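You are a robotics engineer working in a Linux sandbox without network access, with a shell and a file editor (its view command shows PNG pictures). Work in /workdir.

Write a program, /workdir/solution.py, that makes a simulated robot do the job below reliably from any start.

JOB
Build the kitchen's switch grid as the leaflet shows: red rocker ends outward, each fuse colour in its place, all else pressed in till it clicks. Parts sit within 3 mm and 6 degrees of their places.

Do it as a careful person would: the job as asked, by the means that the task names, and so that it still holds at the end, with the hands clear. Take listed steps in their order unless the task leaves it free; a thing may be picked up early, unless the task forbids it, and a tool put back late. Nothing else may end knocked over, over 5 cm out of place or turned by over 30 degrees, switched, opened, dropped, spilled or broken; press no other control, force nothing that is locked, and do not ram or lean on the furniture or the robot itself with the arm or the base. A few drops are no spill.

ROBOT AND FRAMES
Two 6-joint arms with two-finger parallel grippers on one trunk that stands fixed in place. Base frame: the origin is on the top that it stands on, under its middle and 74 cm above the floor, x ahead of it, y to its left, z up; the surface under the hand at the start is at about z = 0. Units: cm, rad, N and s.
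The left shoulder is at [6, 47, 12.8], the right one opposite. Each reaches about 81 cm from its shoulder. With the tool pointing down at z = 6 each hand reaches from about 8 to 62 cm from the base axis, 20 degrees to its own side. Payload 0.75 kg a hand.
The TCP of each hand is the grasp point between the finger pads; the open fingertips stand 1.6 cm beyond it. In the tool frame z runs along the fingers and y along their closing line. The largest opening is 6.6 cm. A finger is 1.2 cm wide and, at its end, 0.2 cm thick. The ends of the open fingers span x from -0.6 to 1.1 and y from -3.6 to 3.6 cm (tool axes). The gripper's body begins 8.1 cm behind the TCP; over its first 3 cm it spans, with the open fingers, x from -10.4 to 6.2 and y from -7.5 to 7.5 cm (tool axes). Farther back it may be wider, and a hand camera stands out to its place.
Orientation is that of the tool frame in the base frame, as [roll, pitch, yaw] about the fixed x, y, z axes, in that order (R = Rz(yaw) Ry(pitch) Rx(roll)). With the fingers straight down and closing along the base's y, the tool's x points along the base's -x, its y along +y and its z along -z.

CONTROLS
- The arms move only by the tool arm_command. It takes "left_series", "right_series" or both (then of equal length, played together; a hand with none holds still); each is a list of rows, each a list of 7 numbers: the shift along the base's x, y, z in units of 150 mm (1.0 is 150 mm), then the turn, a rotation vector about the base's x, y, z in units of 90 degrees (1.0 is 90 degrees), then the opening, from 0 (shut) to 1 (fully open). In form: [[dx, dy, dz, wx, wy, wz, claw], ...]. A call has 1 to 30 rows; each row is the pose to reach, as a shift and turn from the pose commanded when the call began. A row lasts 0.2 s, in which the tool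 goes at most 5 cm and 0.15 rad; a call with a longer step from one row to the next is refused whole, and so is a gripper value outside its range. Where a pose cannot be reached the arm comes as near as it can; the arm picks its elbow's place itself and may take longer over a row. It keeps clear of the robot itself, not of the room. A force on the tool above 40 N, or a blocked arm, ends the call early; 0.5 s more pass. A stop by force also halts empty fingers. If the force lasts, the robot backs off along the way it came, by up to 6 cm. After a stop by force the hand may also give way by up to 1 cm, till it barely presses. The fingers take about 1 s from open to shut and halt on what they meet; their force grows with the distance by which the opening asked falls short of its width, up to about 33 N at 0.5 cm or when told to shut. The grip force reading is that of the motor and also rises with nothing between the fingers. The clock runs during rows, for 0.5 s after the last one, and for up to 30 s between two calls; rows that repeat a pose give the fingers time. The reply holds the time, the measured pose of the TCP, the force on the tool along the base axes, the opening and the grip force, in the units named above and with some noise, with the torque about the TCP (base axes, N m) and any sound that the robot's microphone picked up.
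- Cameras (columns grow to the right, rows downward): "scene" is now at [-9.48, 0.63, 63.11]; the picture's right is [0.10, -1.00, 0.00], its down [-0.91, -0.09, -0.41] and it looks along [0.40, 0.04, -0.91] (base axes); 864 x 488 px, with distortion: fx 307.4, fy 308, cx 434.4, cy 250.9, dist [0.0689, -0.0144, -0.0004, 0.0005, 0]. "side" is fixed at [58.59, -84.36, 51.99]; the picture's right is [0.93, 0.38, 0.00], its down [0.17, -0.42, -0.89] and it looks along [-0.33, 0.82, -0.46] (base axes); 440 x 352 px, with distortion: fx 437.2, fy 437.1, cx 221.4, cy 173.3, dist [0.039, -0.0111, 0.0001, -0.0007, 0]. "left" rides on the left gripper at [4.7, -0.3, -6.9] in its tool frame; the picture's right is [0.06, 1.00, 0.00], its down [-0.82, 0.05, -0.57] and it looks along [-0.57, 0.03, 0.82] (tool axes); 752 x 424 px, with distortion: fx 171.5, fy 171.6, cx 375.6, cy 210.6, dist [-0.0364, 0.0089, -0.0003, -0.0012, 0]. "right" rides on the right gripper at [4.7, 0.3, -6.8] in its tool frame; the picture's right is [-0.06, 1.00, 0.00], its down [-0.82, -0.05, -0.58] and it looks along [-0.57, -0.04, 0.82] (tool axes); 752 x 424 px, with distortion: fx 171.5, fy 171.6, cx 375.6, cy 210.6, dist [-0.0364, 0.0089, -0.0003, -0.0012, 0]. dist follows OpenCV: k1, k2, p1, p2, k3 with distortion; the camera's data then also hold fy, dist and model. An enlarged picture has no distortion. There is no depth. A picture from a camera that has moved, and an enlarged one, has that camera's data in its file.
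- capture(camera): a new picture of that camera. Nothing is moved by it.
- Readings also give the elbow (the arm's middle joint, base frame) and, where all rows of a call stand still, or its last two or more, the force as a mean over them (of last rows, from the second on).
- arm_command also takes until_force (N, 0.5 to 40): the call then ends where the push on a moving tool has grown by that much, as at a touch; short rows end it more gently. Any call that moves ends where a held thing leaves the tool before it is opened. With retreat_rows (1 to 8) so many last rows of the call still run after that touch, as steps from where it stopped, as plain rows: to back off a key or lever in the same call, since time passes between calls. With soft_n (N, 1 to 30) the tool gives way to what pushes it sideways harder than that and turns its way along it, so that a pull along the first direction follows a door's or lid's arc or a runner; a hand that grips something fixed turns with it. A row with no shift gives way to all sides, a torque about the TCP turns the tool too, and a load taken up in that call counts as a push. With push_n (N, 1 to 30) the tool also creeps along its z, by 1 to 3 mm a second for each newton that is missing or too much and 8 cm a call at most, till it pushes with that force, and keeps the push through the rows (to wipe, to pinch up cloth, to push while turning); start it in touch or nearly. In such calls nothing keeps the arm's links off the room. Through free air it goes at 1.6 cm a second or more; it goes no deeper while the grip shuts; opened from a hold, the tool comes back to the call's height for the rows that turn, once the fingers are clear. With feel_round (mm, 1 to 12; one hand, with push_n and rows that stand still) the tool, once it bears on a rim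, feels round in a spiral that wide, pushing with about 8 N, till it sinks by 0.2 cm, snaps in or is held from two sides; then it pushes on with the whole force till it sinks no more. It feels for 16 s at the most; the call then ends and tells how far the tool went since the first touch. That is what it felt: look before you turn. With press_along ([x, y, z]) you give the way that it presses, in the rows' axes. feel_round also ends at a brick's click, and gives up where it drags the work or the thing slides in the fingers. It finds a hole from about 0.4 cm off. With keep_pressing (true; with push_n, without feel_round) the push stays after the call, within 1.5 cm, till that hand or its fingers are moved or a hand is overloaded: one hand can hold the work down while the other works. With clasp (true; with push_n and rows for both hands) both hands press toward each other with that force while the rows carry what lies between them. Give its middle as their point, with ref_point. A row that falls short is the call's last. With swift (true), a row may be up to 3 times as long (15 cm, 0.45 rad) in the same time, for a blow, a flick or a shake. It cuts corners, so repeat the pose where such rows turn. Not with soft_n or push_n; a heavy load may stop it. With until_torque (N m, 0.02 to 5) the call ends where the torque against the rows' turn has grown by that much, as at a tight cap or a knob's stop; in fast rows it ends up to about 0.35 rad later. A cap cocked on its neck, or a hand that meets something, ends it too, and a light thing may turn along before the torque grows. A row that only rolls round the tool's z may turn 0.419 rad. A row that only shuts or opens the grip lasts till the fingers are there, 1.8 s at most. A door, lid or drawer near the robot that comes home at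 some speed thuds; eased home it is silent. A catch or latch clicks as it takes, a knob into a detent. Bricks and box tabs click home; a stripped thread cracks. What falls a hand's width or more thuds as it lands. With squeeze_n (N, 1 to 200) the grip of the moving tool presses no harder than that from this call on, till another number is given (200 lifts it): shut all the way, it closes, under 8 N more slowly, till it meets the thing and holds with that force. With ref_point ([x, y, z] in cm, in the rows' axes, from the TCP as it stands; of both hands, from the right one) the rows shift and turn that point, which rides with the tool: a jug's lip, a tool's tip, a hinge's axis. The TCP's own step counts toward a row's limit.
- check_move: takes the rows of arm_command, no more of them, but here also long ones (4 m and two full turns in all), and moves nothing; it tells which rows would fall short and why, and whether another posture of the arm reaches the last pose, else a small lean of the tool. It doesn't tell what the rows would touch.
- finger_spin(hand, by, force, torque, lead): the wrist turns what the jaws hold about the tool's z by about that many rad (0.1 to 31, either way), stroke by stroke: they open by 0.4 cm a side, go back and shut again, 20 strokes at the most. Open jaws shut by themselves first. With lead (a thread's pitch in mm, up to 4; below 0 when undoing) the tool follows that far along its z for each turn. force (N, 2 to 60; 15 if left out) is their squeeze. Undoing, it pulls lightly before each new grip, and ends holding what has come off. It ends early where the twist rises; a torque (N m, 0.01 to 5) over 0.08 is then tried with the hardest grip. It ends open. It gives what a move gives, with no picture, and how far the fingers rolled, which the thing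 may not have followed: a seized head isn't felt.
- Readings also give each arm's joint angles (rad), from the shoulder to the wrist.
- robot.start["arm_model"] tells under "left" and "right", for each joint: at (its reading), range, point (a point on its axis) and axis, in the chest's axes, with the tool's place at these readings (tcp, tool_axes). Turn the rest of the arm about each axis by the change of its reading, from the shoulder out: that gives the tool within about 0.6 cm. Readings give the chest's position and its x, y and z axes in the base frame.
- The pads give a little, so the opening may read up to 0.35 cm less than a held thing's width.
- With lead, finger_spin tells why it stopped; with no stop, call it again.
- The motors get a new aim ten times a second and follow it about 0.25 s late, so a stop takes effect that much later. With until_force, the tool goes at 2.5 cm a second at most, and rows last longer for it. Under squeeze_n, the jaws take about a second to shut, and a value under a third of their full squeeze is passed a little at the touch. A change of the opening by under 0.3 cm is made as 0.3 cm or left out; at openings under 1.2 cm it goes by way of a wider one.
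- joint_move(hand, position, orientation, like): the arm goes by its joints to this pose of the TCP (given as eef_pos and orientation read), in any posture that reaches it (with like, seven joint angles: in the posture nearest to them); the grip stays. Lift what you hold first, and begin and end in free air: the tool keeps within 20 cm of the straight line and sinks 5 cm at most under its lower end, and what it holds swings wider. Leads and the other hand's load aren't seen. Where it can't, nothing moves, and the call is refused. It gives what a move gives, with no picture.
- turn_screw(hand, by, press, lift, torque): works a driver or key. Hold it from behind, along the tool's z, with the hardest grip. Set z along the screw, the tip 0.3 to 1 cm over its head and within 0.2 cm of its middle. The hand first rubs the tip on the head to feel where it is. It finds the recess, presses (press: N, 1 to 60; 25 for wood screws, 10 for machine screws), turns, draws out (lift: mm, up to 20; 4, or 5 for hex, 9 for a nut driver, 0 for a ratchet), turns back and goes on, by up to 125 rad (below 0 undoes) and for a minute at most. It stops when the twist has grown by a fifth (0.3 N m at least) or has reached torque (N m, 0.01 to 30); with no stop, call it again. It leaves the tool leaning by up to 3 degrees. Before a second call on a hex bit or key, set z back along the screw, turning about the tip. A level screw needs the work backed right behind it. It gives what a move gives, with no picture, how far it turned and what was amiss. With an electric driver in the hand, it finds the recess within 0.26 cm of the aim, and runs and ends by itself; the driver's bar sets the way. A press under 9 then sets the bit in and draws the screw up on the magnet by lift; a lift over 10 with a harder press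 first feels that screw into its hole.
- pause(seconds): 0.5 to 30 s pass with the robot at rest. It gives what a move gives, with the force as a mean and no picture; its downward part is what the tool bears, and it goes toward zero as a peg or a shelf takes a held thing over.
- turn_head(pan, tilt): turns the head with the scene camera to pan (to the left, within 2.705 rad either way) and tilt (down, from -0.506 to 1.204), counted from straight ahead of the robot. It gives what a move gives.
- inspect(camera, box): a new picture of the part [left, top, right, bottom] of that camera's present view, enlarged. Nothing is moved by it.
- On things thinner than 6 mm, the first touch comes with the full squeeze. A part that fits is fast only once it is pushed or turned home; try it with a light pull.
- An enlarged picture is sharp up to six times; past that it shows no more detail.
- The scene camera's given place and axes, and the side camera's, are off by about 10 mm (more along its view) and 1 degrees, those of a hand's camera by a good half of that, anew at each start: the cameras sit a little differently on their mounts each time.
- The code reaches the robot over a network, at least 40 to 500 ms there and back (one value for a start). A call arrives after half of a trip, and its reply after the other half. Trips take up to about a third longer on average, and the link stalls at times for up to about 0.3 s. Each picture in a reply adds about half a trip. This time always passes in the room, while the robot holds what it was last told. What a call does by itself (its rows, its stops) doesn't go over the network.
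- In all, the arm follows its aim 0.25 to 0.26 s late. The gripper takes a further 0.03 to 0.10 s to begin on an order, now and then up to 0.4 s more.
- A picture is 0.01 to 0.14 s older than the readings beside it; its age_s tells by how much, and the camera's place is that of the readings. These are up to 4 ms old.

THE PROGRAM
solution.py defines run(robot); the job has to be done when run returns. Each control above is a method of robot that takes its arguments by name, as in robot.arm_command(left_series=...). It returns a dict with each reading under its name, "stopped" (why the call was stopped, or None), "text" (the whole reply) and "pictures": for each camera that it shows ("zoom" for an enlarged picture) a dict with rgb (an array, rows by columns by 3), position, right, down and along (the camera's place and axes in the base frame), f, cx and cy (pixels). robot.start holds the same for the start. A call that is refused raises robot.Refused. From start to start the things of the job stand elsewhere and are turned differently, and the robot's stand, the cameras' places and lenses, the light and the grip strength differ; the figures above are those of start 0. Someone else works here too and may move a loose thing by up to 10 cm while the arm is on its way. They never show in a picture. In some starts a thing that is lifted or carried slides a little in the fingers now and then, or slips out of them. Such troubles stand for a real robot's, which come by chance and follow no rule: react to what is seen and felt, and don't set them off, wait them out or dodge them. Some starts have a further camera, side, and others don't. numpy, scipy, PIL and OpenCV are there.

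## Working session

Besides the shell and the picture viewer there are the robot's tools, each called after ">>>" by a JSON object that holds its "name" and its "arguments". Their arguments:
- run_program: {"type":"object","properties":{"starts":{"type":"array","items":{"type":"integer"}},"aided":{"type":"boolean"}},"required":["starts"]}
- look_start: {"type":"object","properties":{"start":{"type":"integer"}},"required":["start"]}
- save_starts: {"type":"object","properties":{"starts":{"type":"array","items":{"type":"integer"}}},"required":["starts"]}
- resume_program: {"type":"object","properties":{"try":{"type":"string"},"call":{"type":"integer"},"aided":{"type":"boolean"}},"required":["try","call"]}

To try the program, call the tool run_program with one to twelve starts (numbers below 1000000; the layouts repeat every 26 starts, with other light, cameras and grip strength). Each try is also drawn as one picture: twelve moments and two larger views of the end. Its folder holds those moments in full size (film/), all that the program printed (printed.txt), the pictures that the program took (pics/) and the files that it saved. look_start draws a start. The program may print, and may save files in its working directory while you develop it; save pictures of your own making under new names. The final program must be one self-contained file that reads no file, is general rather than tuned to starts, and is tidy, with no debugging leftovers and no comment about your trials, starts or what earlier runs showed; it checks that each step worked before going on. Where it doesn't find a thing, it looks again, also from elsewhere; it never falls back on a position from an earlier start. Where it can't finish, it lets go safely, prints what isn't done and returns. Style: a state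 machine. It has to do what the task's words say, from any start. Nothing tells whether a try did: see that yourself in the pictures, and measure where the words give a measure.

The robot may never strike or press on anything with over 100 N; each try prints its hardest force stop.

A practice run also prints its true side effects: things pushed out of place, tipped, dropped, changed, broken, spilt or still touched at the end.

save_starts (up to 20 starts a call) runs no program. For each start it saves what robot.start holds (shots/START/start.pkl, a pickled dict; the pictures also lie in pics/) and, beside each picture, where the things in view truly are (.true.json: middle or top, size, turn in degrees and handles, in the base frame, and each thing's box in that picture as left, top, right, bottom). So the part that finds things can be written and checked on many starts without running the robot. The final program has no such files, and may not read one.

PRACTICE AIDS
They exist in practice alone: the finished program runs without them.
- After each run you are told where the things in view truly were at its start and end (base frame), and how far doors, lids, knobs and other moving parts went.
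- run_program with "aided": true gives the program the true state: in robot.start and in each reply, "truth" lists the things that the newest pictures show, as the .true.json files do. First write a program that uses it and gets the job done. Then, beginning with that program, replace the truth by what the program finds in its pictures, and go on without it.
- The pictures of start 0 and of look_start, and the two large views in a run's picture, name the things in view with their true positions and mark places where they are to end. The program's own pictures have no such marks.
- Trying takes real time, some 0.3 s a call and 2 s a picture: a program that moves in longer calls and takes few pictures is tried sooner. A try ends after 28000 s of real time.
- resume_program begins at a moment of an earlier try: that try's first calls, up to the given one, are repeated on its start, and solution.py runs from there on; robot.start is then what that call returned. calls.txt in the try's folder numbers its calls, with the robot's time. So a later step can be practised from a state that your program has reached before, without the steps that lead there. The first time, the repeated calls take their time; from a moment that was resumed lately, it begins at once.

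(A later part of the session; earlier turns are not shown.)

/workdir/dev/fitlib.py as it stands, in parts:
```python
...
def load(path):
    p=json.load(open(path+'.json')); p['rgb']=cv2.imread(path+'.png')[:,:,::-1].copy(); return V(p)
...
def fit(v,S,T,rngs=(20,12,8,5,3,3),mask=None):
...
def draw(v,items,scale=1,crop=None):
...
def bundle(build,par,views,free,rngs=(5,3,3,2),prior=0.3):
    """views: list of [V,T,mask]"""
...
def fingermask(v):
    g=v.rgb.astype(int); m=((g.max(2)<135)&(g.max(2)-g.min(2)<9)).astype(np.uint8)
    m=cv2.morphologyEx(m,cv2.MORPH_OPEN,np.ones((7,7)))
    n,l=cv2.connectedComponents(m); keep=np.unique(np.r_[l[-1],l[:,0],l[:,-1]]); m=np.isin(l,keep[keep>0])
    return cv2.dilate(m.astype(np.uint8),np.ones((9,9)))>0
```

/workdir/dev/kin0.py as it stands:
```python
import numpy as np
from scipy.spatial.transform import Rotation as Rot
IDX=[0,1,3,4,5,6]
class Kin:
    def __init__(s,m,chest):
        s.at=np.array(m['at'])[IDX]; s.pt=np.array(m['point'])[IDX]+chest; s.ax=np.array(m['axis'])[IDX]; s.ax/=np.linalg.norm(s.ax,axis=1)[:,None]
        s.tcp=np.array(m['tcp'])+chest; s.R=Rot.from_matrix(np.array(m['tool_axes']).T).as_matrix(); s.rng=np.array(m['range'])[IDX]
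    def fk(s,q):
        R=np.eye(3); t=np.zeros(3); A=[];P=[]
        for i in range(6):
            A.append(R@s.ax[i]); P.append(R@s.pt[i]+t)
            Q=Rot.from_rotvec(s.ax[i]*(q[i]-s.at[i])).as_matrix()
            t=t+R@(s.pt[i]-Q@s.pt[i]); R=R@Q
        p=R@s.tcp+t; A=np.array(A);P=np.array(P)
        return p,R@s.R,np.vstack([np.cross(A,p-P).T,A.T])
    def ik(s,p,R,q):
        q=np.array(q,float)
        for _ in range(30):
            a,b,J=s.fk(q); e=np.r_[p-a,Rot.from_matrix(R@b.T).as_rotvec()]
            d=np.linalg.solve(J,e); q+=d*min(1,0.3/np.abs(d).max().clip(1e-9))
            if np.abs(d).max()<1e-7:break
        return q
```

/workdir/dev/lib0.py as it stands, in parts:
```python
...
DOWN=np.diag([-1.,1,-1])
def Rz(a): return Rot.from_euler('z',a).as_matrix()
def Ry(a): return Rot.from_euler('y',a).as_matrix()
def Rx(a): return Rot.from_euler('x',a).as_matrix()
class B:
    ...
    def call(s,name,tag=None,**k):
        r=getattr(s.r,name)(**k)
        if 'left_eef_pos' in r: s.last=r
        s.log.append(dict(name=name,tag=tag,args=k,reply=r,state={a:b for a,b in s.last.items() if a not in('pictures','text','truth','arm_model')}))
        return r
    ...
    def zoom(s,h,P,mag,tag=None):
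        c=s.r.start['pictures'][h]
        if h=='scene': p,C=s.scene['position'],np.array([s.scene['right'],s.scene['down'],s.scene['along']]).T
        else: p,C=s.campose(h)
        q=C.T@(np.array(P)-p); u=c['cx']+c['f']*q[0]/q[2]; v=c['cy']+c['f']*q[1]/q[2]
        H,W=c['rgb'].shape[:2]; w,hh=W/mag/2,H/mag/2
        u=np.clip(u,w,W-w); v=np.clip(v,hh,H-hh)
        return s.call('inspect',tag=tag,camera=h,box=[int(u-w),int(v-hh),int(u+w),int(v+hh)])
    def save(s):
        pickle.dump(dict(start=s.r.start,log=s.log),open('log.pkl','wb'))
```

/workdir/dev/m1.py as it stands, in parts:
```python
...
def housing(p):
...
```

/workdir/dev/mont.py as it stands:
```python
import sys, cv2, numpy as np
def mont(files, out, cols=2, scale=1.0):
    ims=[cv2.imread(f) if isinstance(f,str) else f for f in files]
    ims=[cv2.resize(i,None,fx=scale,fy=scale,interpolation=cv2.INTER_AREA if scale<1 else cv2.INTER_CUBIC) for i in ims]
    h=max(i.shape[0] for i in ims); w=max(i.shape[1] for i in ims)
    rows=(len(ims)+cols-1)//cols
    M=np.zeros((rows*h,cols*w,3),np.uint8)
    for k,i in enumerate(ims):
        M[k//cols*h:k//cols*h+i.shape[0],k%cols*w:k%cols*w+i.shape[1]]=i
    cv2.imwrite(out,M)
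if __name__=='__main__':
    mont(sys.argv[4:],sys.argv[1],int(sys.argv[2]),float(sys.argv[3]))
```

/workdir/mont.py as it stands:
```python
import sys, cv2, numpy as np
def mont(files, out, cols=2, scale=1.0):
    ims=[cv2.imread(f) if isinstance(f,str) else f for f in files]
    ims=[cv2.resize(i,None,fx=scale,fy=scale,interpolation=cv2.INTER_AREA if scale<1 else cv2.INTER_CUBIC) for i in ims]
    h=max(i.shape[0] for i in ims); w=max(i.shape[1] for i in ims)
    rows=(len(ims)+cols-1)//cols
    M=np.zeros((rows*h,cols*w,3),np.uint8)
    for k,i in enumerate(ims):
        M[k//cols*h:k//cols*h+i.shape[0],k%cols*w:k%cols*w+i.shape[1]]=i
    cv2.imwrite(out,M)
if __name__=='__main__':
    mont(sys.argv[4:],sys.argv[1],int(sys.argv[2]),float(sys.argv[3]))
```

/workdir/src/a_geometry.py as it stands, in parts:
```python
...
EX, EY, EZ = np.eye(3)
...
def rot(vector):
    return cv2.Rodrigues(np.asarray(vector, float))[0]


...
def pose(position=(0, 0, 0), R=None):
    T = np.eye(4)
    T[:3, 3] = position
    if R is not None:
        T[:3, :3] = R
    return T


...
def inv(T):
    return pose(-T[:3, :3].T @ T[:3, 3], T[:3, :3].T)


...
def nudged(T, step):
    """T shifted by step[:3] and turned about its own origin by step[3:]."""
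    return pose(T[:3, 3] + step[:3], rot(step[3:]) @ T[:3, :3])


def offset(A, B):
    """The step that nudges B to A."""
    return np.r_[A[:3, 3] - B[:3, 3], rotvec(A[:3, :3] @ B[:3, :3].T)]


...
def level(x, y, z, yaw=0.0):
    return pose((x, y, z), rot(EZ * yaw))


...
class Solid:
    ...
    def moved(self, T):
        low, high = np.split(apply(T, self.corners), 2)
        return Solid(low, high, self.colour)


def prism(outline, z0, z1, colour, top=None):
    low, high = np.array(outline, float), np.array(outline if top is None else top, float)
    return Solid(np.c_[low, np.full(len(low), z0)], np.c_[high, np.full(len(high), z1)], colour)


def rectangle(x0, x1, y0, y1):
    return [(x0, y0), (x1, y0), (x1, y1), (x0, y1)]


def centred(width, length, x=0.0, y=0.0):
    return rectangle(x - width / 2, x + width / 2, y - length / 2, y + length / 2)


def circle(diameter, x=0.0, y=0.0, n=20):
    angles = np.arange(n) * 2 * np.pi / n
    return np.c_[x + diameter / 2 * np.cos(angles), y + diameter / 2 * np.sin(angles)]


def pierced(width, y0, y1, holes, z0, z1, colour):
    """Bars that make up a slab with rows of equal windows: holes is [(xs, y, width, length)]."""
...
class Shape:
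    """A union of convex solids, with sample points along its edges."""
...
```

View /workdir/v/a.png

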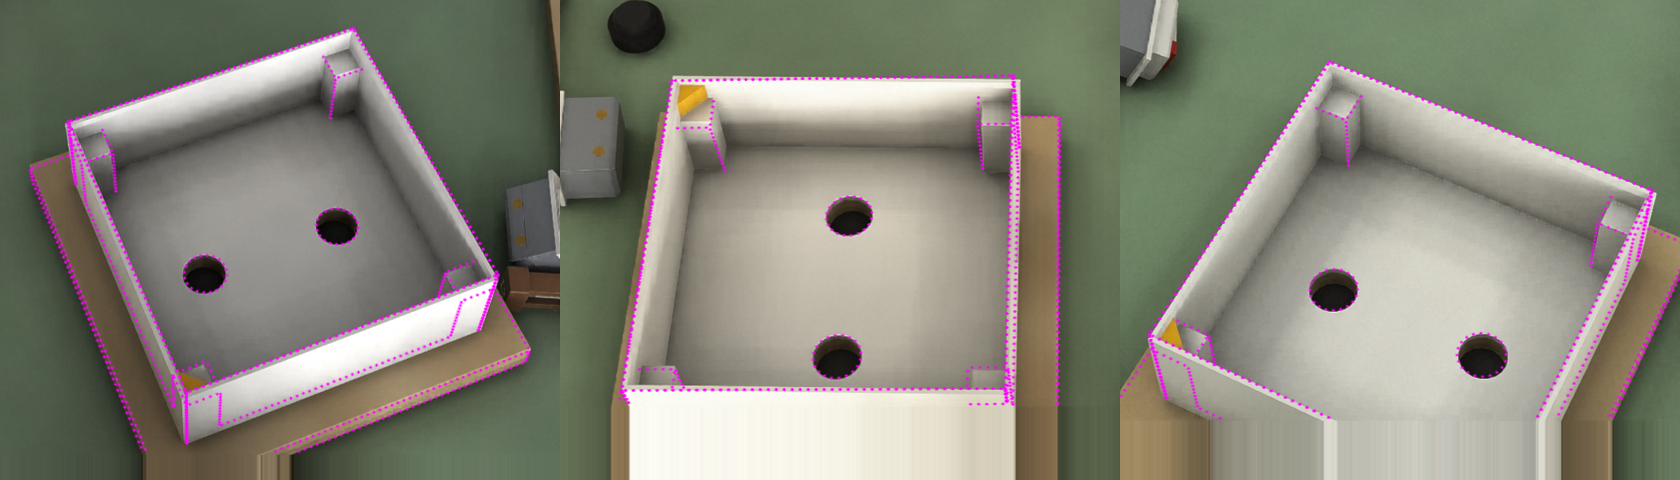

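```bash
cd /workdir/dev; cat > m2.py <<'E'
from m1 import *
par.update(W=14.7,t=0.3,floor=1.8,base=1.5,pz=5.4,post=1.25,hx=3.4)
S=housing(par); views=[]
def multi(v,S,T,amp,n,mask=None,rngs=(16,12,8,5,3,2),seed=0):
    g=np.random.default_rng(seed); best=None
    for k in range(n):
        T1=pose(g.normal(size=3)*amp[0],rot(g.normal(size=3)*amp[1]))@T
        try: r=fit(v,S,T1,rngs,mask)
        except Exception: continue
        if best is None or r[1]>best[1]: best=r
    for k in range(n//2):
        r=fit(v,S,nudged(best[0],g.normal(size=6)*[.1,.1,.2,.01,.01,.01]),(4,3,2,2),mask)
        if r[1]>best[1]: best=r
    return best
if __name__=='__main__':
    for s,(x,y,yaw) in {3:(32.9,-1.5,179),4:(31.3,3.3,-87),5:(28.8,4.1,-92),6:(35.5,-1.8,108)}.items():
        v=load(f'/workdir/runs/006_start{s}/pics/007_zoom'); T=inv(v.T)@level(x,y,0,np.radians(yaw))
        best=multi(v,S,T,(1,0.005),20); views.append([v,best[0],None]); print(s,best[1:])
    for n in (21,26,31,36,41,45):
        v=load(f'/workdir/runs/005_start0/pics/{n:03d}_zoom'); mk=fingermask(v); T=inv(v.T)@level(25.8,-1.3,0,np.radians(114))
        best=multi(v,S,T,(0.5,0.03),30,mk); views.append([v,best[0],mk]); print(n,best[1:],offset(level(25.8,-1.3,0,np.radians(114))@inv(best[0]),v.T).round(3))
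    par=bundle(housing,par,views,['W','t','floor','base','post','pz','hd','hx','hy'],(2,2,2,2,2,2,2,2))
    mont([draw(v,[(housing(par),T)],1,(560,420)) for v,T,_ in views[2:8]],'/workdir/v/a.png',3)
E
time python3 m2.py
```

```text
3 (np.float64(0.6901960784313725), np.float64(0.21777744458729992))
4 (np.float64(0.49417852522639066), np.float64(0.39449410275353713))
5 (np.float64(0.6162246489859594), np.float64(0.26865587943002617))
6 (np.float64(0.6327827191867853), np.float64(0.3665707691312705))
21 (np.float64(0.4740608228980322), np.float64(0.21879061754728157)) [-0.077  0.267  0.247 -0.001  0.014 -0.017]
26 (np.float64(0.6311787072243346), np.float64(0.2227458880236203)) [ 0.142  0.105 -0.459  0.002 -0.014 -0.017]
31 (np.float64(0.6158088235294118), np.float64(0.2763254477986429)) [-0.074 -0.205 -0.346  0.01  -0.023 -0.018]
36 (np.float64(0.5616740088105727), np.float64(0.29664756547967713)) [-0.514  0.364 -0.773 -0.003 -0.029 -0.016]
41 (np.float64(0.5894909688013136), np.float64(0.2272442027458508)) [-0.066  0.222 -0.645  0.001 -0.022 -0.021]
45 (np.float64(0.6553945249597424), np.float64(0.36483179996615456)) [ 0.278 -0.205 -0.221  0.018 -0.008 -0.022]
W=14.595(0.005) t=0.198(0.003) floor=1.899(0.013) base=1.597(0.008) post=1.397(0.005) pz=5.511(0.016) hd=1.959(0.009) hx=3.396(0.007) hy=0.014(0.007) | med [0.16, 0.18, 0.09, 0.12, 0.17, 0.13, 0.22, 0.1, 0.16, 0.24]
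real	0m10.417s
user	0m11.482s
sys	0m0.099s
```

View /workdir/v/a.png

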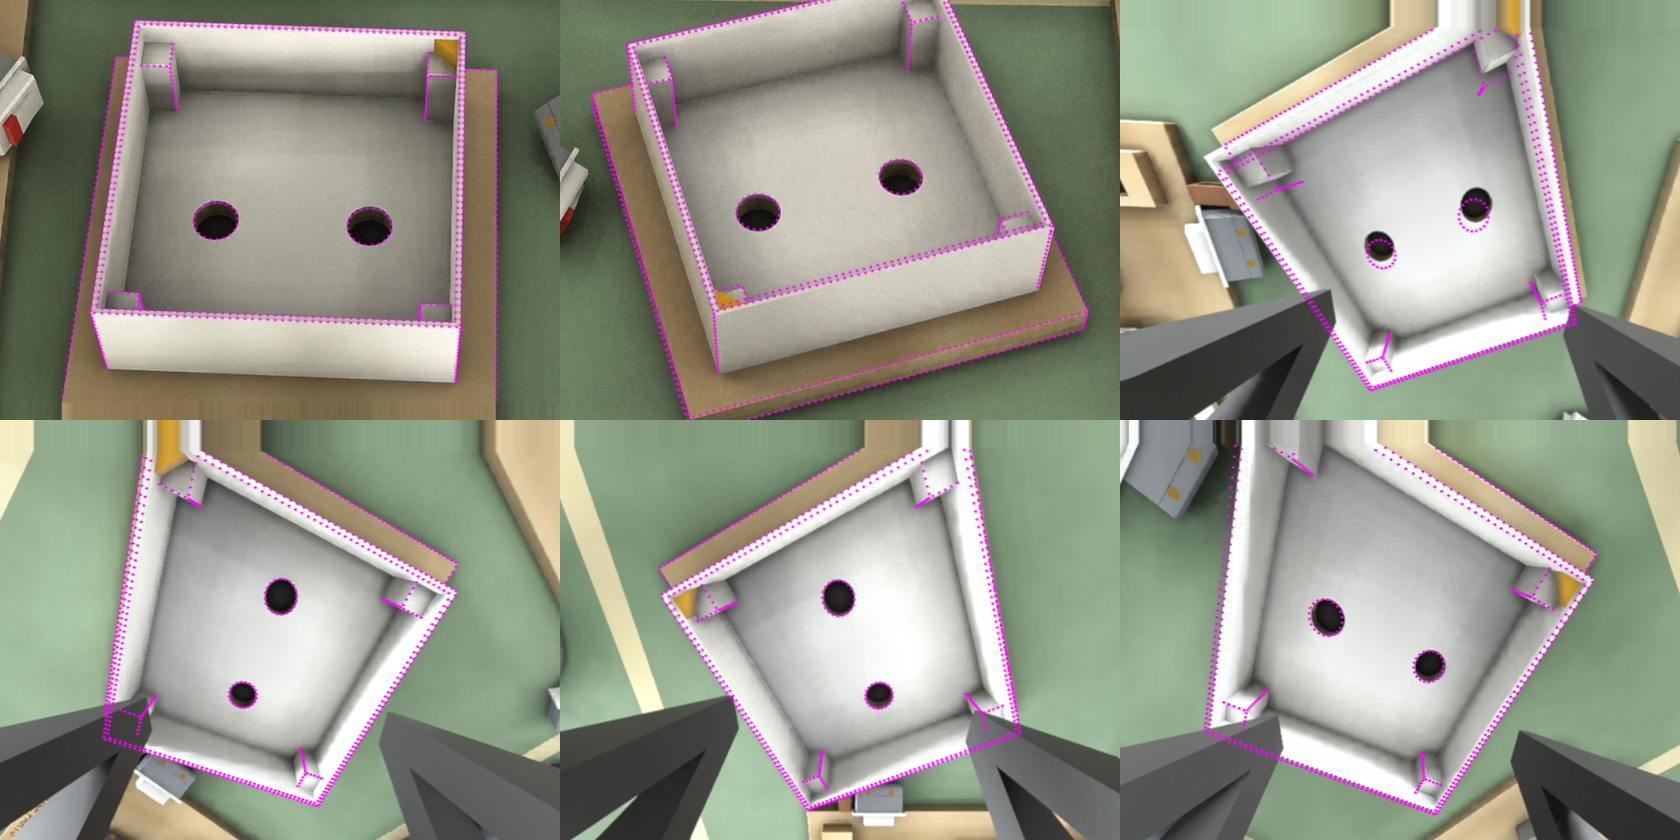

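```bash
cd /workdir/dev; cat > m3.py <<'E'
from m2 import *
P5='/workdir/runs/005_start0/pics/%03d_zoom'
def xs(p): return [(k-1.5)*p['pitch'] for k in range(4)]
def frame(p):
    W=p['W']; s=pierced(W,-W/2,W/2,[(xs(p),-p['ry'],p['ww'],p['wl']),(xs(p),p['ry'],p['ww'],p['wl'])],-p['th'],0,4)
    y=p['ry']+p['wl']/2; c=p['cut']
    s[-1]=prism([(-W/2,y),(W/2,y),(W/2,W/2-c),(W/2-c,W/2),(-W/2,W/2)],-p['th'],0,4)
    return Shape(s,0.2)
def plate(p):
    W=p['W']; return Shape(pierced(W,-W/2,W/2,[(xs(p),-p['ry'],p['ww'],p['wl']),(xs(p),p['ry2'],p['ww'],p['wl2'])],-p['th'],0,2),0.2)
if __name__=='__main__':
    par=dict(W=13.9,pitch=2.7,ry=3.1,ww=2.25,wl=4.05,th=0.8,cut=1.1); S=frame(par); views=[]; w=6.95
    v=load(P5%54); T=pnp(v,[(-w,-w,0),(w,-w,0),(-w,w,0),(w,w-1.1,0)],[(517,60),(226,71),(473,311),(273,300)]); views.append([v,T,fingermask(v)])
    T0=v.T@T
    for n in (57,61):
        v=load(P5%n); mk=fingermask(v); b=multi(v,S,inv(v.T)@T0,(0.4,0.02),20,mk); views.append([v,b[0],mk])
    v=load('/workdir/runs/003_start0/pics/012_zoom'); b=multi(v,S,inv(v.T)@T0,(1,0.005),30); views.append([v,b[0],None])
    par=bundle(frame,par,views,['pitch','ry','ww','wl','cut'],(6,5,4,3,2,2,2))
    par=bundle(frame,par,views,['pitch','ry','ww','wl','cut','th'],(2,2,2))
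    ims=[draw(v,[(frame(par),T)],1,(560,420)) for v,T,_ in views[:3]]
    par=dict(W=14.6,pitch=2.7,ry=3.1,ry2=3.1,ww=2.25,wl=2.95,wl2=3.55,th=0.6); S=plate(par); views=[]; w=7.3
    v=load(P5%103); T=pnp(v,[(-w,-w,0),(w,-w,0),(-w,w,0),(w,w,0)],[(494,88),(197,103),(462,335),(266,345)]); views.append([v,T,fingermask(v)])
    T0=v.T@T; print(T0)
    v=load(P5%107); mk=fingermask(v); b=multi(v,S,inv(v.T)@T0,(0.4,0.03),40,mk); views.append([v,b[0],mk])
    v=load('/workdir/runs/003_start0/pics/014_zoom'); b=multi(v,S,inv(v.T)@T0,(1.5,0.005),40); views.append([v,b[0],None])
    par=bundle(plate,par,views,['pitch','ry','ry2','ww','wl','wl2'],(6,5,4,3,2,2,2))
    par=bundle(plate,par,views,['pitch','ry','ry2','ww','wl','wl2','th'],(2,2,2))
    ims+=[draw(v,[(plate(par),T)],1,(560,420)) for v,T,_ in views[:3]]
    mont(ims,'/workdir/v/a.png',3)
E
time python3 m3.py
cat > m4.py <<'E'
from m3 import *
def module(p,kind):
    c=p['ch']; z0=-p['bh']
    s=[prism(centred(p['bw']-2*c,p['bl']-2*c),z0,z0+p['chz'],5,centred(p['bw'],p['bl'])),prism(centred(p['bw'],p['bl']),z0+p['chz'],0,5),
       prism(centred(2.5,4.6),0,p['ft'],2)]
    if kind=='s':
        s.append(prism(centred(p['zw'],p['zl']),p['ft'],p['zt'],2))
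        T=pose((0,0,p['rz']),rot(EX*p['ra'])); L=p['rl']/2
        s.append(prism(rectangle(-p['rw']/2,p['rw']/2,-L,p['red']),-0.4,0,2).moved(T)); s.append(prism(rectangle(-p['rw']/2,p['rw']/2,p['red'],L),-0.4,0,6).moved(T))
    else:
        s+=pierced(p['zw'],-p['zl']/2,p['zl']/2,[([0],0,p['hw'],p['hl'])],p['ft'],p['zt'],2)
    for a in (-1,1):
        for b in (-1,1):
            s.append(prism(circle(p['dd'],n=12),0,0.005,7).moved(pose((a*p['bw']/2,b*p['dy'],p['dz']),rot(EY*a*np.pi/2))))
    return Shape(s,0.08)
if __name__=='__main__':
    par=dict(bw=2.1,bl=3.9,bh=2.4,ch=0.15,chz=0.25,ft=0.2,zw=2.0,zl=3.4,zt=1.1,rz=1.35,ra=0.1,rl=2.8,rw=1.5,red=0.7,dd=0.5,dy=1.0,dz=-1.7)
    S=module(par,'s'); views=[]
    T0=pose((25.8,20.2,2.4),rot(EZ*np.radians(5))@rot(-EY*np.radians(86)))@pose((0,0,0.45))
    for n in (64,69,74,79):
        v=load(P5%n); mk=fingermask(v); b=multi(v,S,inv(v.T)@T0,(0.4,0.01),40,mk,(30,20,12,8,5,3)); views.append([v,b[0],mk]); print(b[1:])
    f=lambda p:module(p,'s')
    par=bundle(f,par,views,list(par),(8,6,5,4,3,2,2,2),0.1)
    ims=[draw(v,[(f(par),T)],1.8,(480,480)) for v,T,_ in views]
    for k in 'rz ra rl rw red'.split(): par.pop(k)
    par.update(zl=2.8,zt=1.2,hw=1.2,hl=1.8); f=lambda p:module(p,'h'); S=f(par); views=[]
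    for T0 in (pose((27.4,-29.5,2.4),rot(EZ*np.radians(-96))@rot(-EY*np.radians(86)))@pose((0,0,0.6)),level(29.4,-24.8,3.6,-np.pi/2)):
      for n in (89,93,96,100):
        v=load(P5%n); mk=fingermask(v); b=multi(v,S,inv(v.T)@T0,(0.5,0.02),60,mk,(20,12,8,5,3)); views.append([v,b[0],mk]); print(b[1:])
    par=bundle(f,par,views,list(par),(5,4,3,2,2,2),0.1)
    ims+=[draw(v,[(f(par),T)],2.2,(480,480)) for v,T,_ in views]
    mont(ims,'/workdir/v/b.png',4,0.9)
E
time python3 m4.py
```

```text
pitch=2.808(0.002) ry=3.130(0.004) ww=2.325(0.004) wl=4.094(0.007) cut=1.055(0.026) | med [0.17, 0.19, 0.37, 0.14]
pitch=2.805(0.002) ry=3.120(0.004) ww=2.319(0.004) wl=4.070(0.008) cut=1.059(0.026) th=0.752(0.010) | med [0.21, 0.17, 0.27, 0.16]
[[-1.49097231e-02  9.99854307e-01 -8.31054296e-03  4.11081900e+01]
 [-9.99597284e-01 -1.47041601e-02  2.42704907e-02 -2.81979541e+01]
 [ 2.41447551e-02  8.66906247e-03  9.99670885e-01  3.89286354e+00]
 [ 0.00000000e+00  0.00000000e+00  0.00000000e+00  1.00000000e+00]]
pitch=2.769(0.002) ry=3.052(0.005) ry2=3.070(0.005) ww=2.226(0.004) wl=2.695(0.007) wl2=3.510(0.009) | med [0.1, 0.11, 0.12]
pitch=2.766(0.002) ry=3.056(0.005) ry2=3.057(0.005) ww=2.212(0.004) wl=2.671(0.007) wl2=3.471(0.008) th=0.529(0.007) | med [0.09, 0.09, 0.1]
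(np.float64(0.4435374149659864), np.float64(0.6558041907811517))
(np.float64(0.7159353348729792), np.float64(0.4836629254430047))
(np.float64(0.6494325346784363), np.float64(0.5534666328407511))
(np.float64(0.6036585365853658), np.float64(0.4650399471073373))
bw=2.250(0.011) bl=4.007(0.006) bh=2.446(0.005) ch=0.173(0.006) chz=0.234(0.003) ft=0.306(0.003) zw=2.156(0.017) zl=3.404(0.007) zt=1.146(0.004) rz=1.407(0.004) ra=0.126(0.003) rl=2.270(0.010) rw=1.499(0.018) red=0.416(0.004) dd=0.516(0.004) dy=1.012(0.003) dz=-1.728(0.004) | med [0.13, 0.11, 0.14, 0.12]
(np.float64(0.7165841584158416), np.float64(0.38073490331203774))
(np.float64(0.8683035714285714), np.float64(0.2722965483956692))
(np.float64(0.7693798449612403), np.float64(0.29597243169307846))
(np.float64(0.7390761548064919), np.float64(0.21266212296337345))
(np.float64(0.6262458471760798), np.float64(0.13925088956482434))
(np.float64(0.66723259762309), np.float64(0.21417531989964245))
(np.float64(0.683083511777302), np.float64(0.24841001767408133))
(np.float64(0.7842105263157895), np.float64(0.3490429556798956))
bw=2.186(0.012) bl=3.982(0.006) bh=2.434(0.005) ch=0.152(0.008) chz=0.231(0.003) ft=0.241(0.002) zw=2.144(0.005) zl=2.552(0.006) zt=1.157(0.003) dd=0.522(0.004) dy=1.015(0.003) dz=-1.724(0.004) hw=1.244(0.012) hl=1.682(0.010) | med [0.13, 0.1, 0.14, 0.21, 0.22, 0.16, 0.17, 0.28]
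real	0m7.896s
user	0m7.991s
sys	0m0.076s

real	0m26.166s
user	0m28.027s
sys	0m0.117s
```

View /workdir/v/a.png

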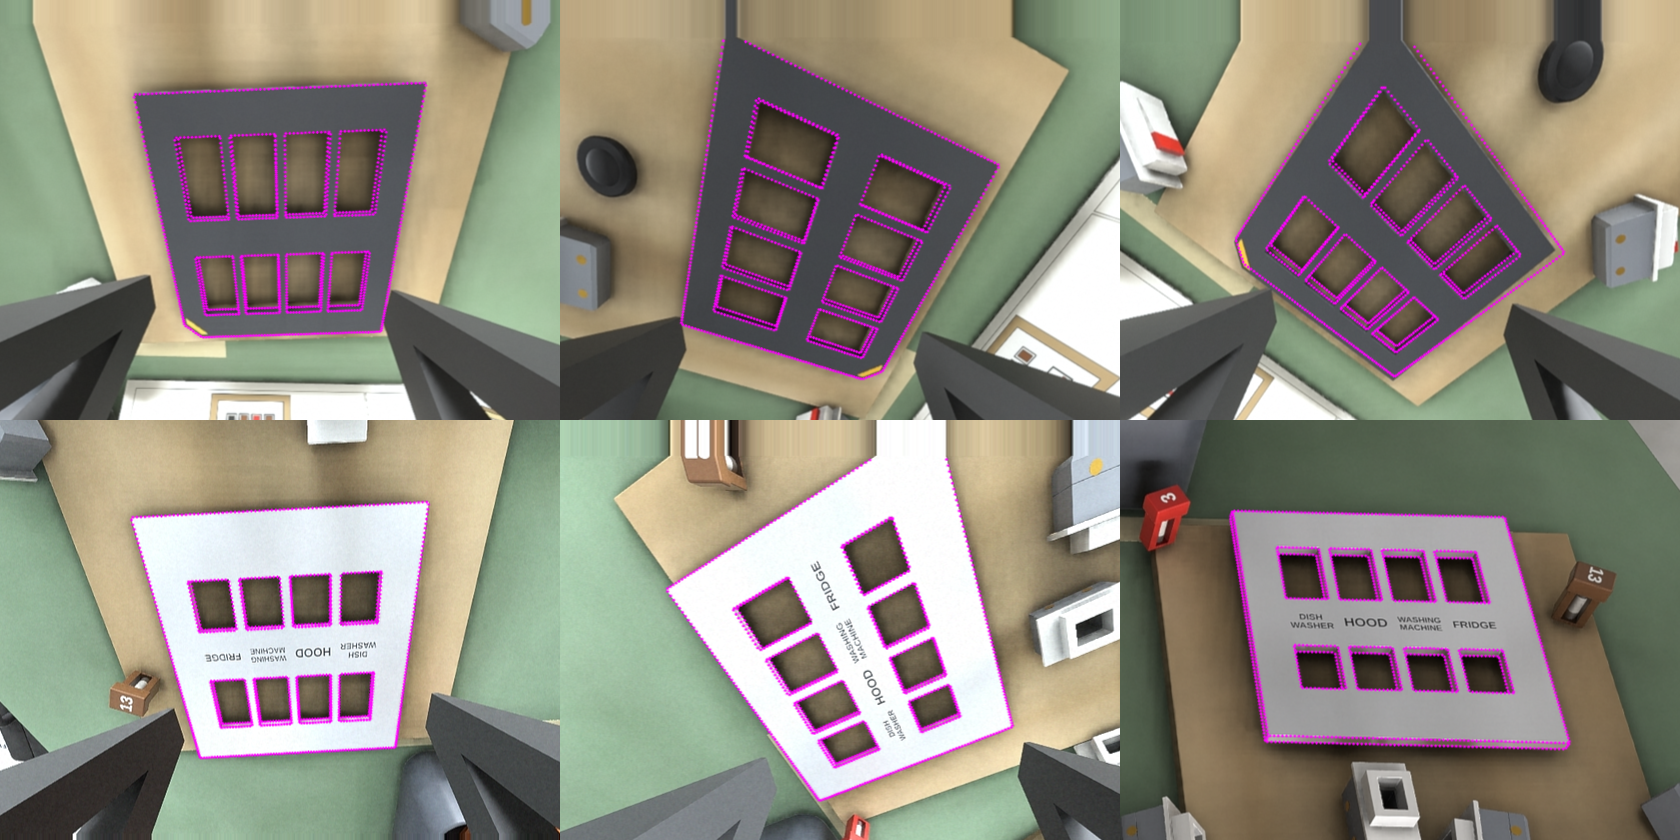

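View /workdir/v/b.png

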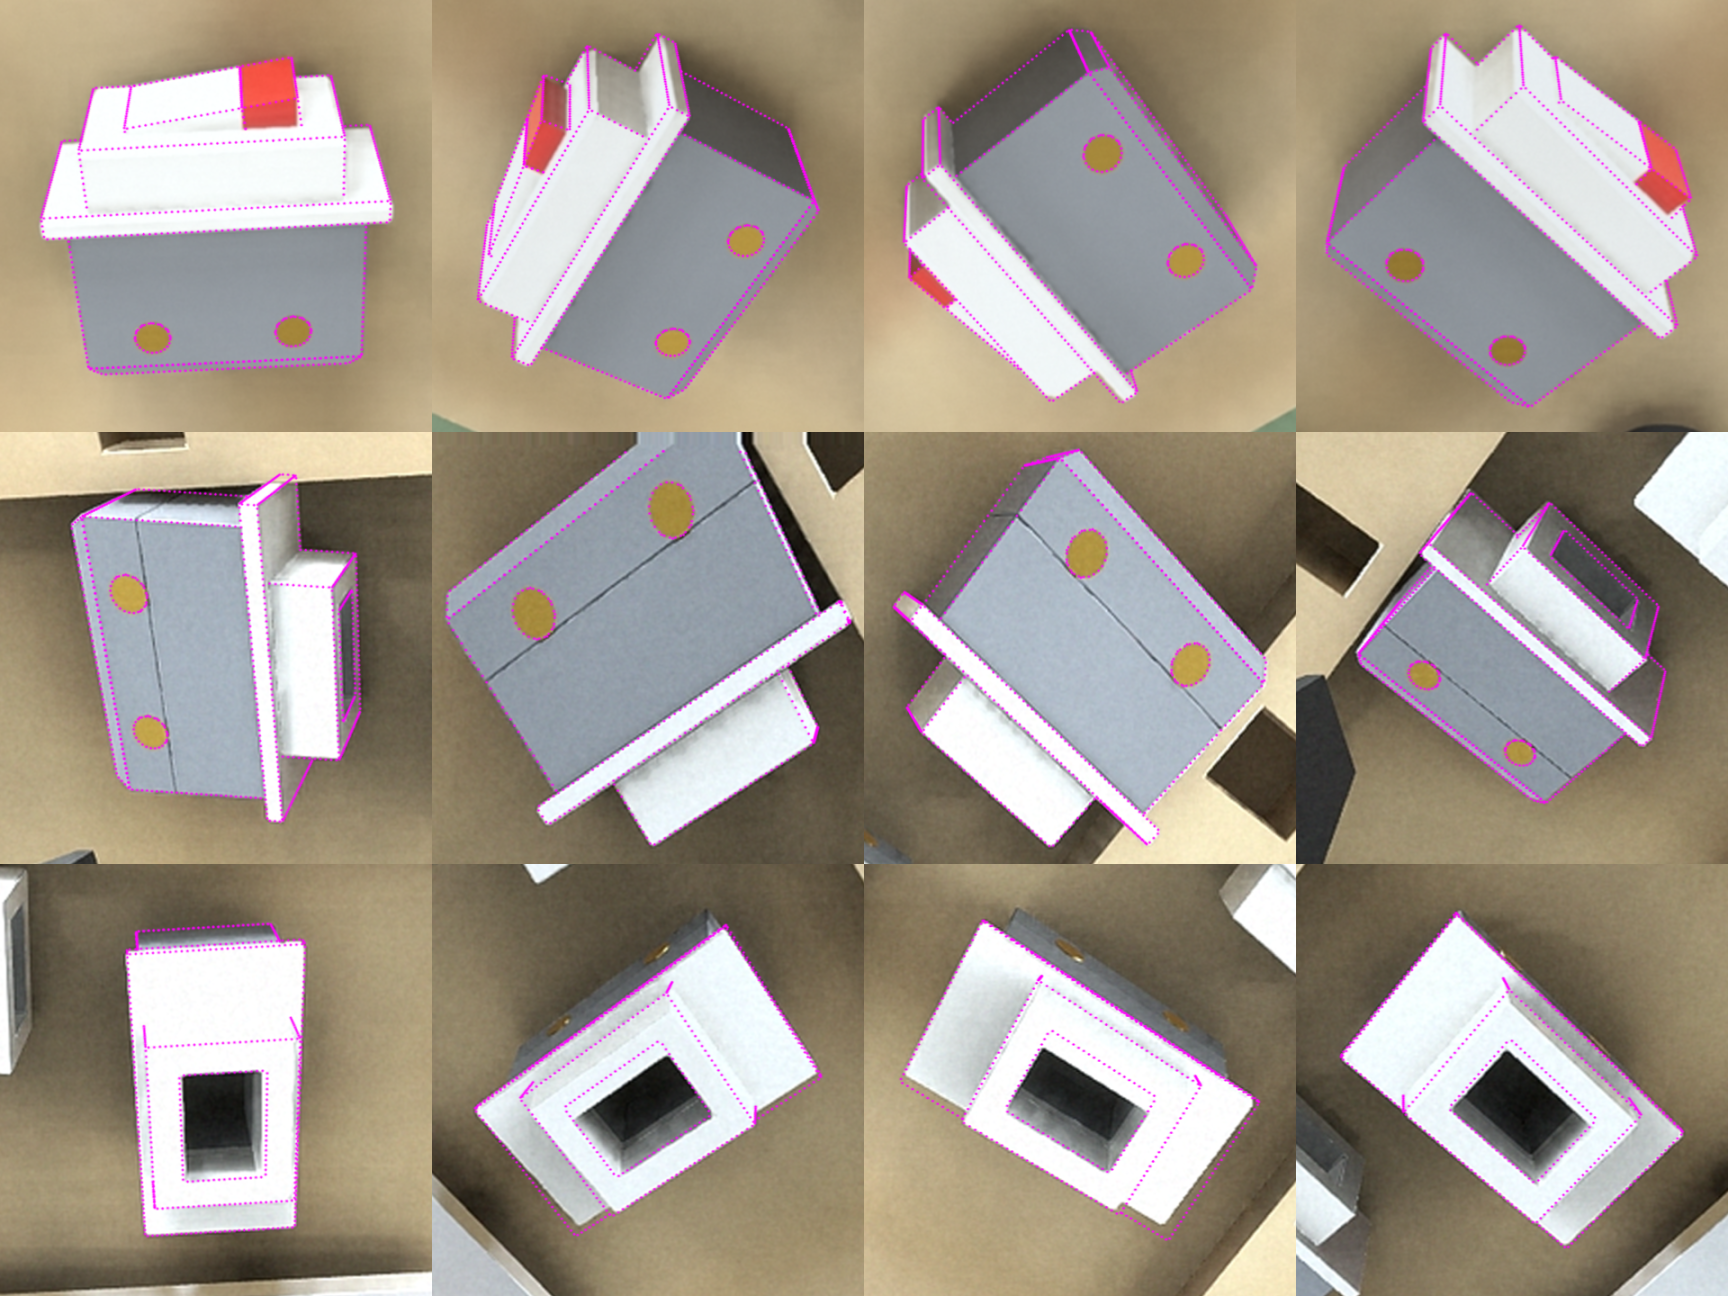

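```bash
cd /workdir/dev
cat > m5.py <<'E'
from m4 import *
def carrier(p):
    c=p['ch']; z0=-p['sh']
    s=[prism(centred(p['sw']-2*c,p['sl']-2*c),z0,z0+p['chz'],4,centred(p['sw'],p['sl'])),prism(centred(p['hw'],p['hl']),0,3.6-p['sh'],5)]
    R=pose(R=np.array([[0,0,1],[1,0,0],[0,1,0.]]))
    s+=[b.moved(R) for b in pierced(p['sl'],z0+p['chz'],0,[([0],p['wz'],p['ww'],p['wl'])],-p['sw']/2,p['sw']/2,4)]
    return Shape(s,0.05)
def grommet(p):
    return Shape([prism(circle(p['sd']-2*p['ch']),-p['sh'],-p['sh']+p['chz'],4,circle(p['sd'])),prism(circle(p['sd']),-p['sh']+p['chz'],0,4),prism(circle(2.6),0,p['cap'],5)],0.1)
if __name__=='__main__':
    par=dict(sw=1.05,sl=1.55,sh=2.8,ch=0.15,chz=0.2,hw=1.4,hl=2.0,wz=-1.2,ww=0.8,wl=2.2); S=carrier(par); views=[]
    for T0,ns in ((pose((16.3,-28.3,0.6),rot(EZ*np.radians(-70))@rot(-EY*np.radians(86)))@pose((0,0,1.0)),(110,114)),(level(42.9,-37.5,4.0,np.radians(156)),(117,121))):
      for n in ns:
        v=load(P5%n); b=max((multi(v,S,inv(v.T)@T1,(0.5,0.02),60,None,(40,30,20,12,8,5,3)) for T1 in (T0,pose(T0[:3,3],rot(EZ*np.pi)@T0[:3,:3]))),key=lambda b:b[1]); views.append([v,b[0],None]); print(b[1:],(v.T@b[0])[:3,3])
    par=bundle(carrier,par,views,list(par),(8,6,5,4,3,2,2,2),0.1)
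    ims=[draw(v,[(carrier(par),T)],1.6,(420,420)) for v,T,_ in views]
    par=dict(sd=1.85,ch=0.15,chz=0.2,sh=0.6,cap=0.9); S=grommet(par); views=[]
    for T0,ns in ((pose((18.9,20.4,1.3),rot(-EY*np.radians(90)))@pose((0,0,-0.15)),(83,74)),(level(27.5,26.1,1.8),(70,75,80))):
      for n in ns:
        v=load(P5%n); b=multi(v,S,inv(v.T)@T0,(0.5,0.02),60,None,(30,20,12,8,5,3)); views.append([v,b[0],None]); print(b[1:],(v.T@b[0])[:3,3])
    par=bundle(grommet,par,views[:2],list(par),(5,4,3,2,2,2),0.1)
    ims+=[draw(v,[(grommet(par),T)],2,(420,420)) for v,T,_ in views[:4]]
    mont(ims,'/workdir/v/b.png',4,0.9)
E
time python3 m5.py; cd ..;  python3 - <<'E'
import cv2,sys
sys.path.insert(0,'dev')
from mont import mont
P='runs/005_start0/pics/'
def cr(n,x,y,w,h,s):
    im=cv2.imread(P+n)[y:y+h,x:x+w]; im=(255*(im/255.)**0.6).astype('uint8'); return cv2.resize(im,None,fx=s,fy=s,interpolation=cv2.INTER_CUBIC)
im=cv2.imread(P+'096_zoom.png')[160:360,205:405]
mont([cr('083_zoom.png',280,110,200,200,2.5),cr('070_zoom.png',270,100,200,200,2.5),cv2.resize((255*(im/255.)**3).astype('uint8'),None,fx=2.5,fy=2.5,interpolation=cv2.INTER_CUBIC)],'v/a.png',3)
E
```

```text
(np.float64(0.5295774647887324), np.float64(0.3891448134503085)) [ 16.23933096 -28.03018325   1.92490122]
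(np.float64(0.7236363636363636), np.float64(0.22846663604399992)) [ 16.60863472 -28.06814432   1.92986159]
(np.float64(0.5981651376146789), np.float64(0.35583054705039385)) [ 42.70707029 -37.82401063   4.73473583]
(np.float64(0.8024316109422492), np.float64(0.18414183272048046)) [ 43.08313254 -37.64862222   4.37540854]
sw=1.025(0.006) sl=1.591(0.006) sh=2.658(0.006) ch=0.232(0.025) chz=0.107(0.010) hw=1.342(0.007) hl=1.914(0.008) wz=-1.115(0.006) ww=0.800(0.003) wl=2.155(0.010) | med [0.19, 0.12, 0.26, 0.27]
(np.float64(0.58), np.float64(0.18179373169964919)) [19.24264535 20.32083479  1.69218207]
(np.float64(0.5), np.float64(0.32787438968018745)) [18.89067431 20.18776393  1.49755826]
(np.float64(0.8584905660377359), np.float64(0.39286984006221604)) [27.11807921 26.17959938  2.21537977]
(np.float64(1.3), np.float64(0.2565870567325997)) [27.23519935 26.19167339  1.8913708 ]
(np.float64(0.7847222222222222), np.float64(0.3289502822448591)) [27.08732489 25.98554913  1.89027349]
sd=1.984(0.015) ch=0.153(0.010) chz=0.236(0.011) sh=0.606(0.009) cap=0.810(0.010) | med [0.15, 0.12]
real	0m19.903s
user	0m19.944s
sys	0m0.080s
```

View /workdir/v/b.png

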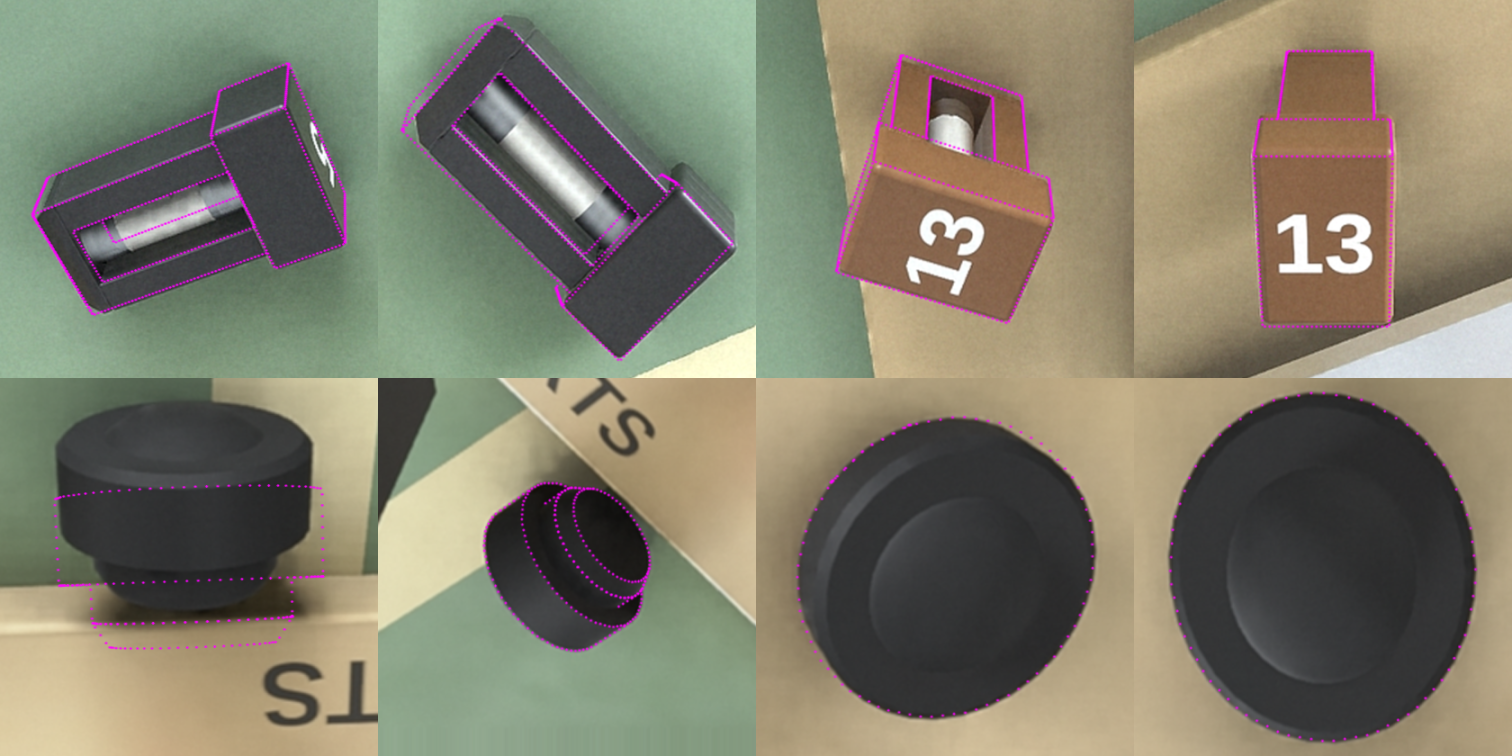

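View /workdir/v/a.png

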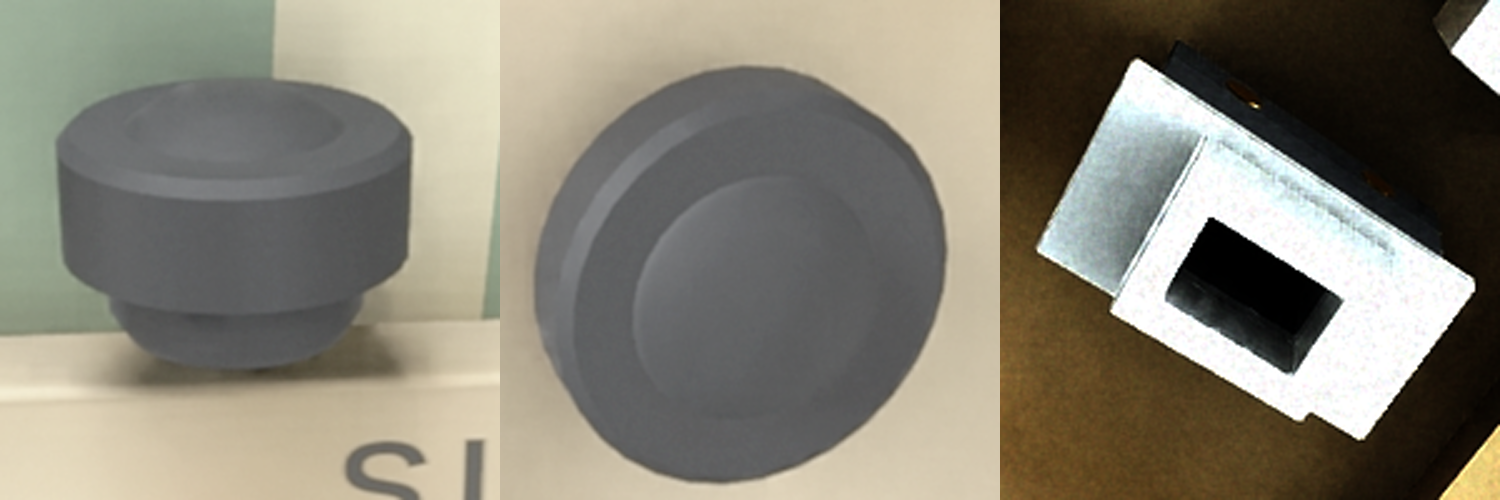

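```bash
cd /workdir
cat > solution.py <<'E'
import sys; sys.path.insert(0,'/workdir/dev')
from lib0 import *
from kin0 import *
def run(robot):
    b=B(robot); st=robot.start; g=np.random.default_rng(1)
    aim={h:b.pose(h) for h in ('left','right')}
    K={h:Kin(st['arm_model'][h],np.array(st['chest position'])) for h in aim}
    def move(tg,swift=True,tag=None):
        D={h:(np.array(t[0])-aim[h][0],t[2] if len(t)>2 else Rot.from_matrix(t[1]@aim[h][1].T).as_rotvec()) for h,t in tg.items()}
        n=int(max(1,*[np.ceil(max(np.linalg.norm(d)/(9 if swift else 3),np.linalg.norm(w)/(0.28 if swift else 0.09))) for d,w in D.values()]))
        s=(np.arange(n)+1)/n; s=s*s*(3-2*s)
        k={h+'_series':[[*map(float,d*x/15),*map(float,w*x/(np.pi/2)),b.grip[h]] for x in s] for h,(d,w) in D.items()}
        r=b.call('arm_command',tag=tag,swift=swift,**k)
        for h,(d,w) in D.items(): aim[h]=(aim[h][0]+d,Rot.from_rotvec(w).as_matrix()@aim[h][1])
        if r['stopped'] or 'short' in r['text']: print(r['stopped'],r['text'][-600:])
    def look(h): b.call('inspect',tag='cal_'+h,camera=h,box=[188,0,564,212])
    try:
        move({'left':([24,45,26],DOWN),'right':([24,-45,26],DOWN)})
        b.call('turn_head',pan=0,tilt=1.0)
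        b.scene=b.call('capture',camera='scene',tag='all')['pictures']['scene']; f=b.scene['f']
        for P,F in (([28,26,2],1150),([28,-24,2],1150),([30,1,4],1150)): b.zoom('scene',P,F/f,tag='survey')
        poses=[(24,30,16,0,0),(34,24,14,-0.8,0),(20,20,12,-1.6,0),(28,22,12,-2.4,0),(26,26,12,0.9,0),(24,24,12,1.8,0),(24,24,12,-0.8,0.6),(24,24,12,-0.8,-0.6),(26,24,12,0.7,0.6),(26,24,12,0.7,-0.6),(26,24,12,-2.2,0.6),(40,30,12,-1.5,0),(18,36,12,-0.3,0)]
        prev=0
        for x,y,z,yaw,t in poses:
            if abs(yaw-prev)>2.5: move({h:([x,s*y,z],Rz(s*(yaw+prev)/2)@DOWN) for h,s in (('left',1),('right',-1))})
            prev=yaw
            move({h:([x,s*y,z],Rz(s*yaw)@Ry(t)@DOWN) for h,s in (('left',1),('right',-1))},tag='long')
            look('left'); look('right')
            for k in range(2):
                move({h:(aim[h][0]+g.normal(size=3)*0.7,Rot.from_rotvec(g.normal(size=3)*0.02).as_matrix()@aim[h][1]) for h in aim},swift=False,tag='small')
        for h,s,o in (('left',1,'right'),('right',-1,'left')):
            move({h:([24,s*8,16],Rz(-s*0.8)@DOWN),o:([24,-s*40,20],DOWN)},tag='long'); look(h)
            move({h:([22,0,14],Rz(-s*0.2)@DOWN)},tag='long'); look(h)
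            for k in range(5):
                move({h:(aim[h][0]+g.normal(size=3)*0.6,Rot.from_rotvec(g.normal(size=3)*0.03).as_matrix()@aim[h][1])},swift=False,tag='small'); look(h)
        move({'right':([22,-12,24],DOWN)})
        move({'right':([22,0,26],Rx(1.0)@DOWN)}); move({'right':([22,0,26],Rx(np.pi/2)@DOWN)})
        for a in (0.75,0.75-np.pi/2,):
            move({'right':([22,0,26],Ry(-a)@Rx(np.pi/2)@DOWN)})
            b.zoom('scene',[22,-7,26],1100/f,tag='gripper')
    finally: b.save()
E
```

```text
(no output)
```

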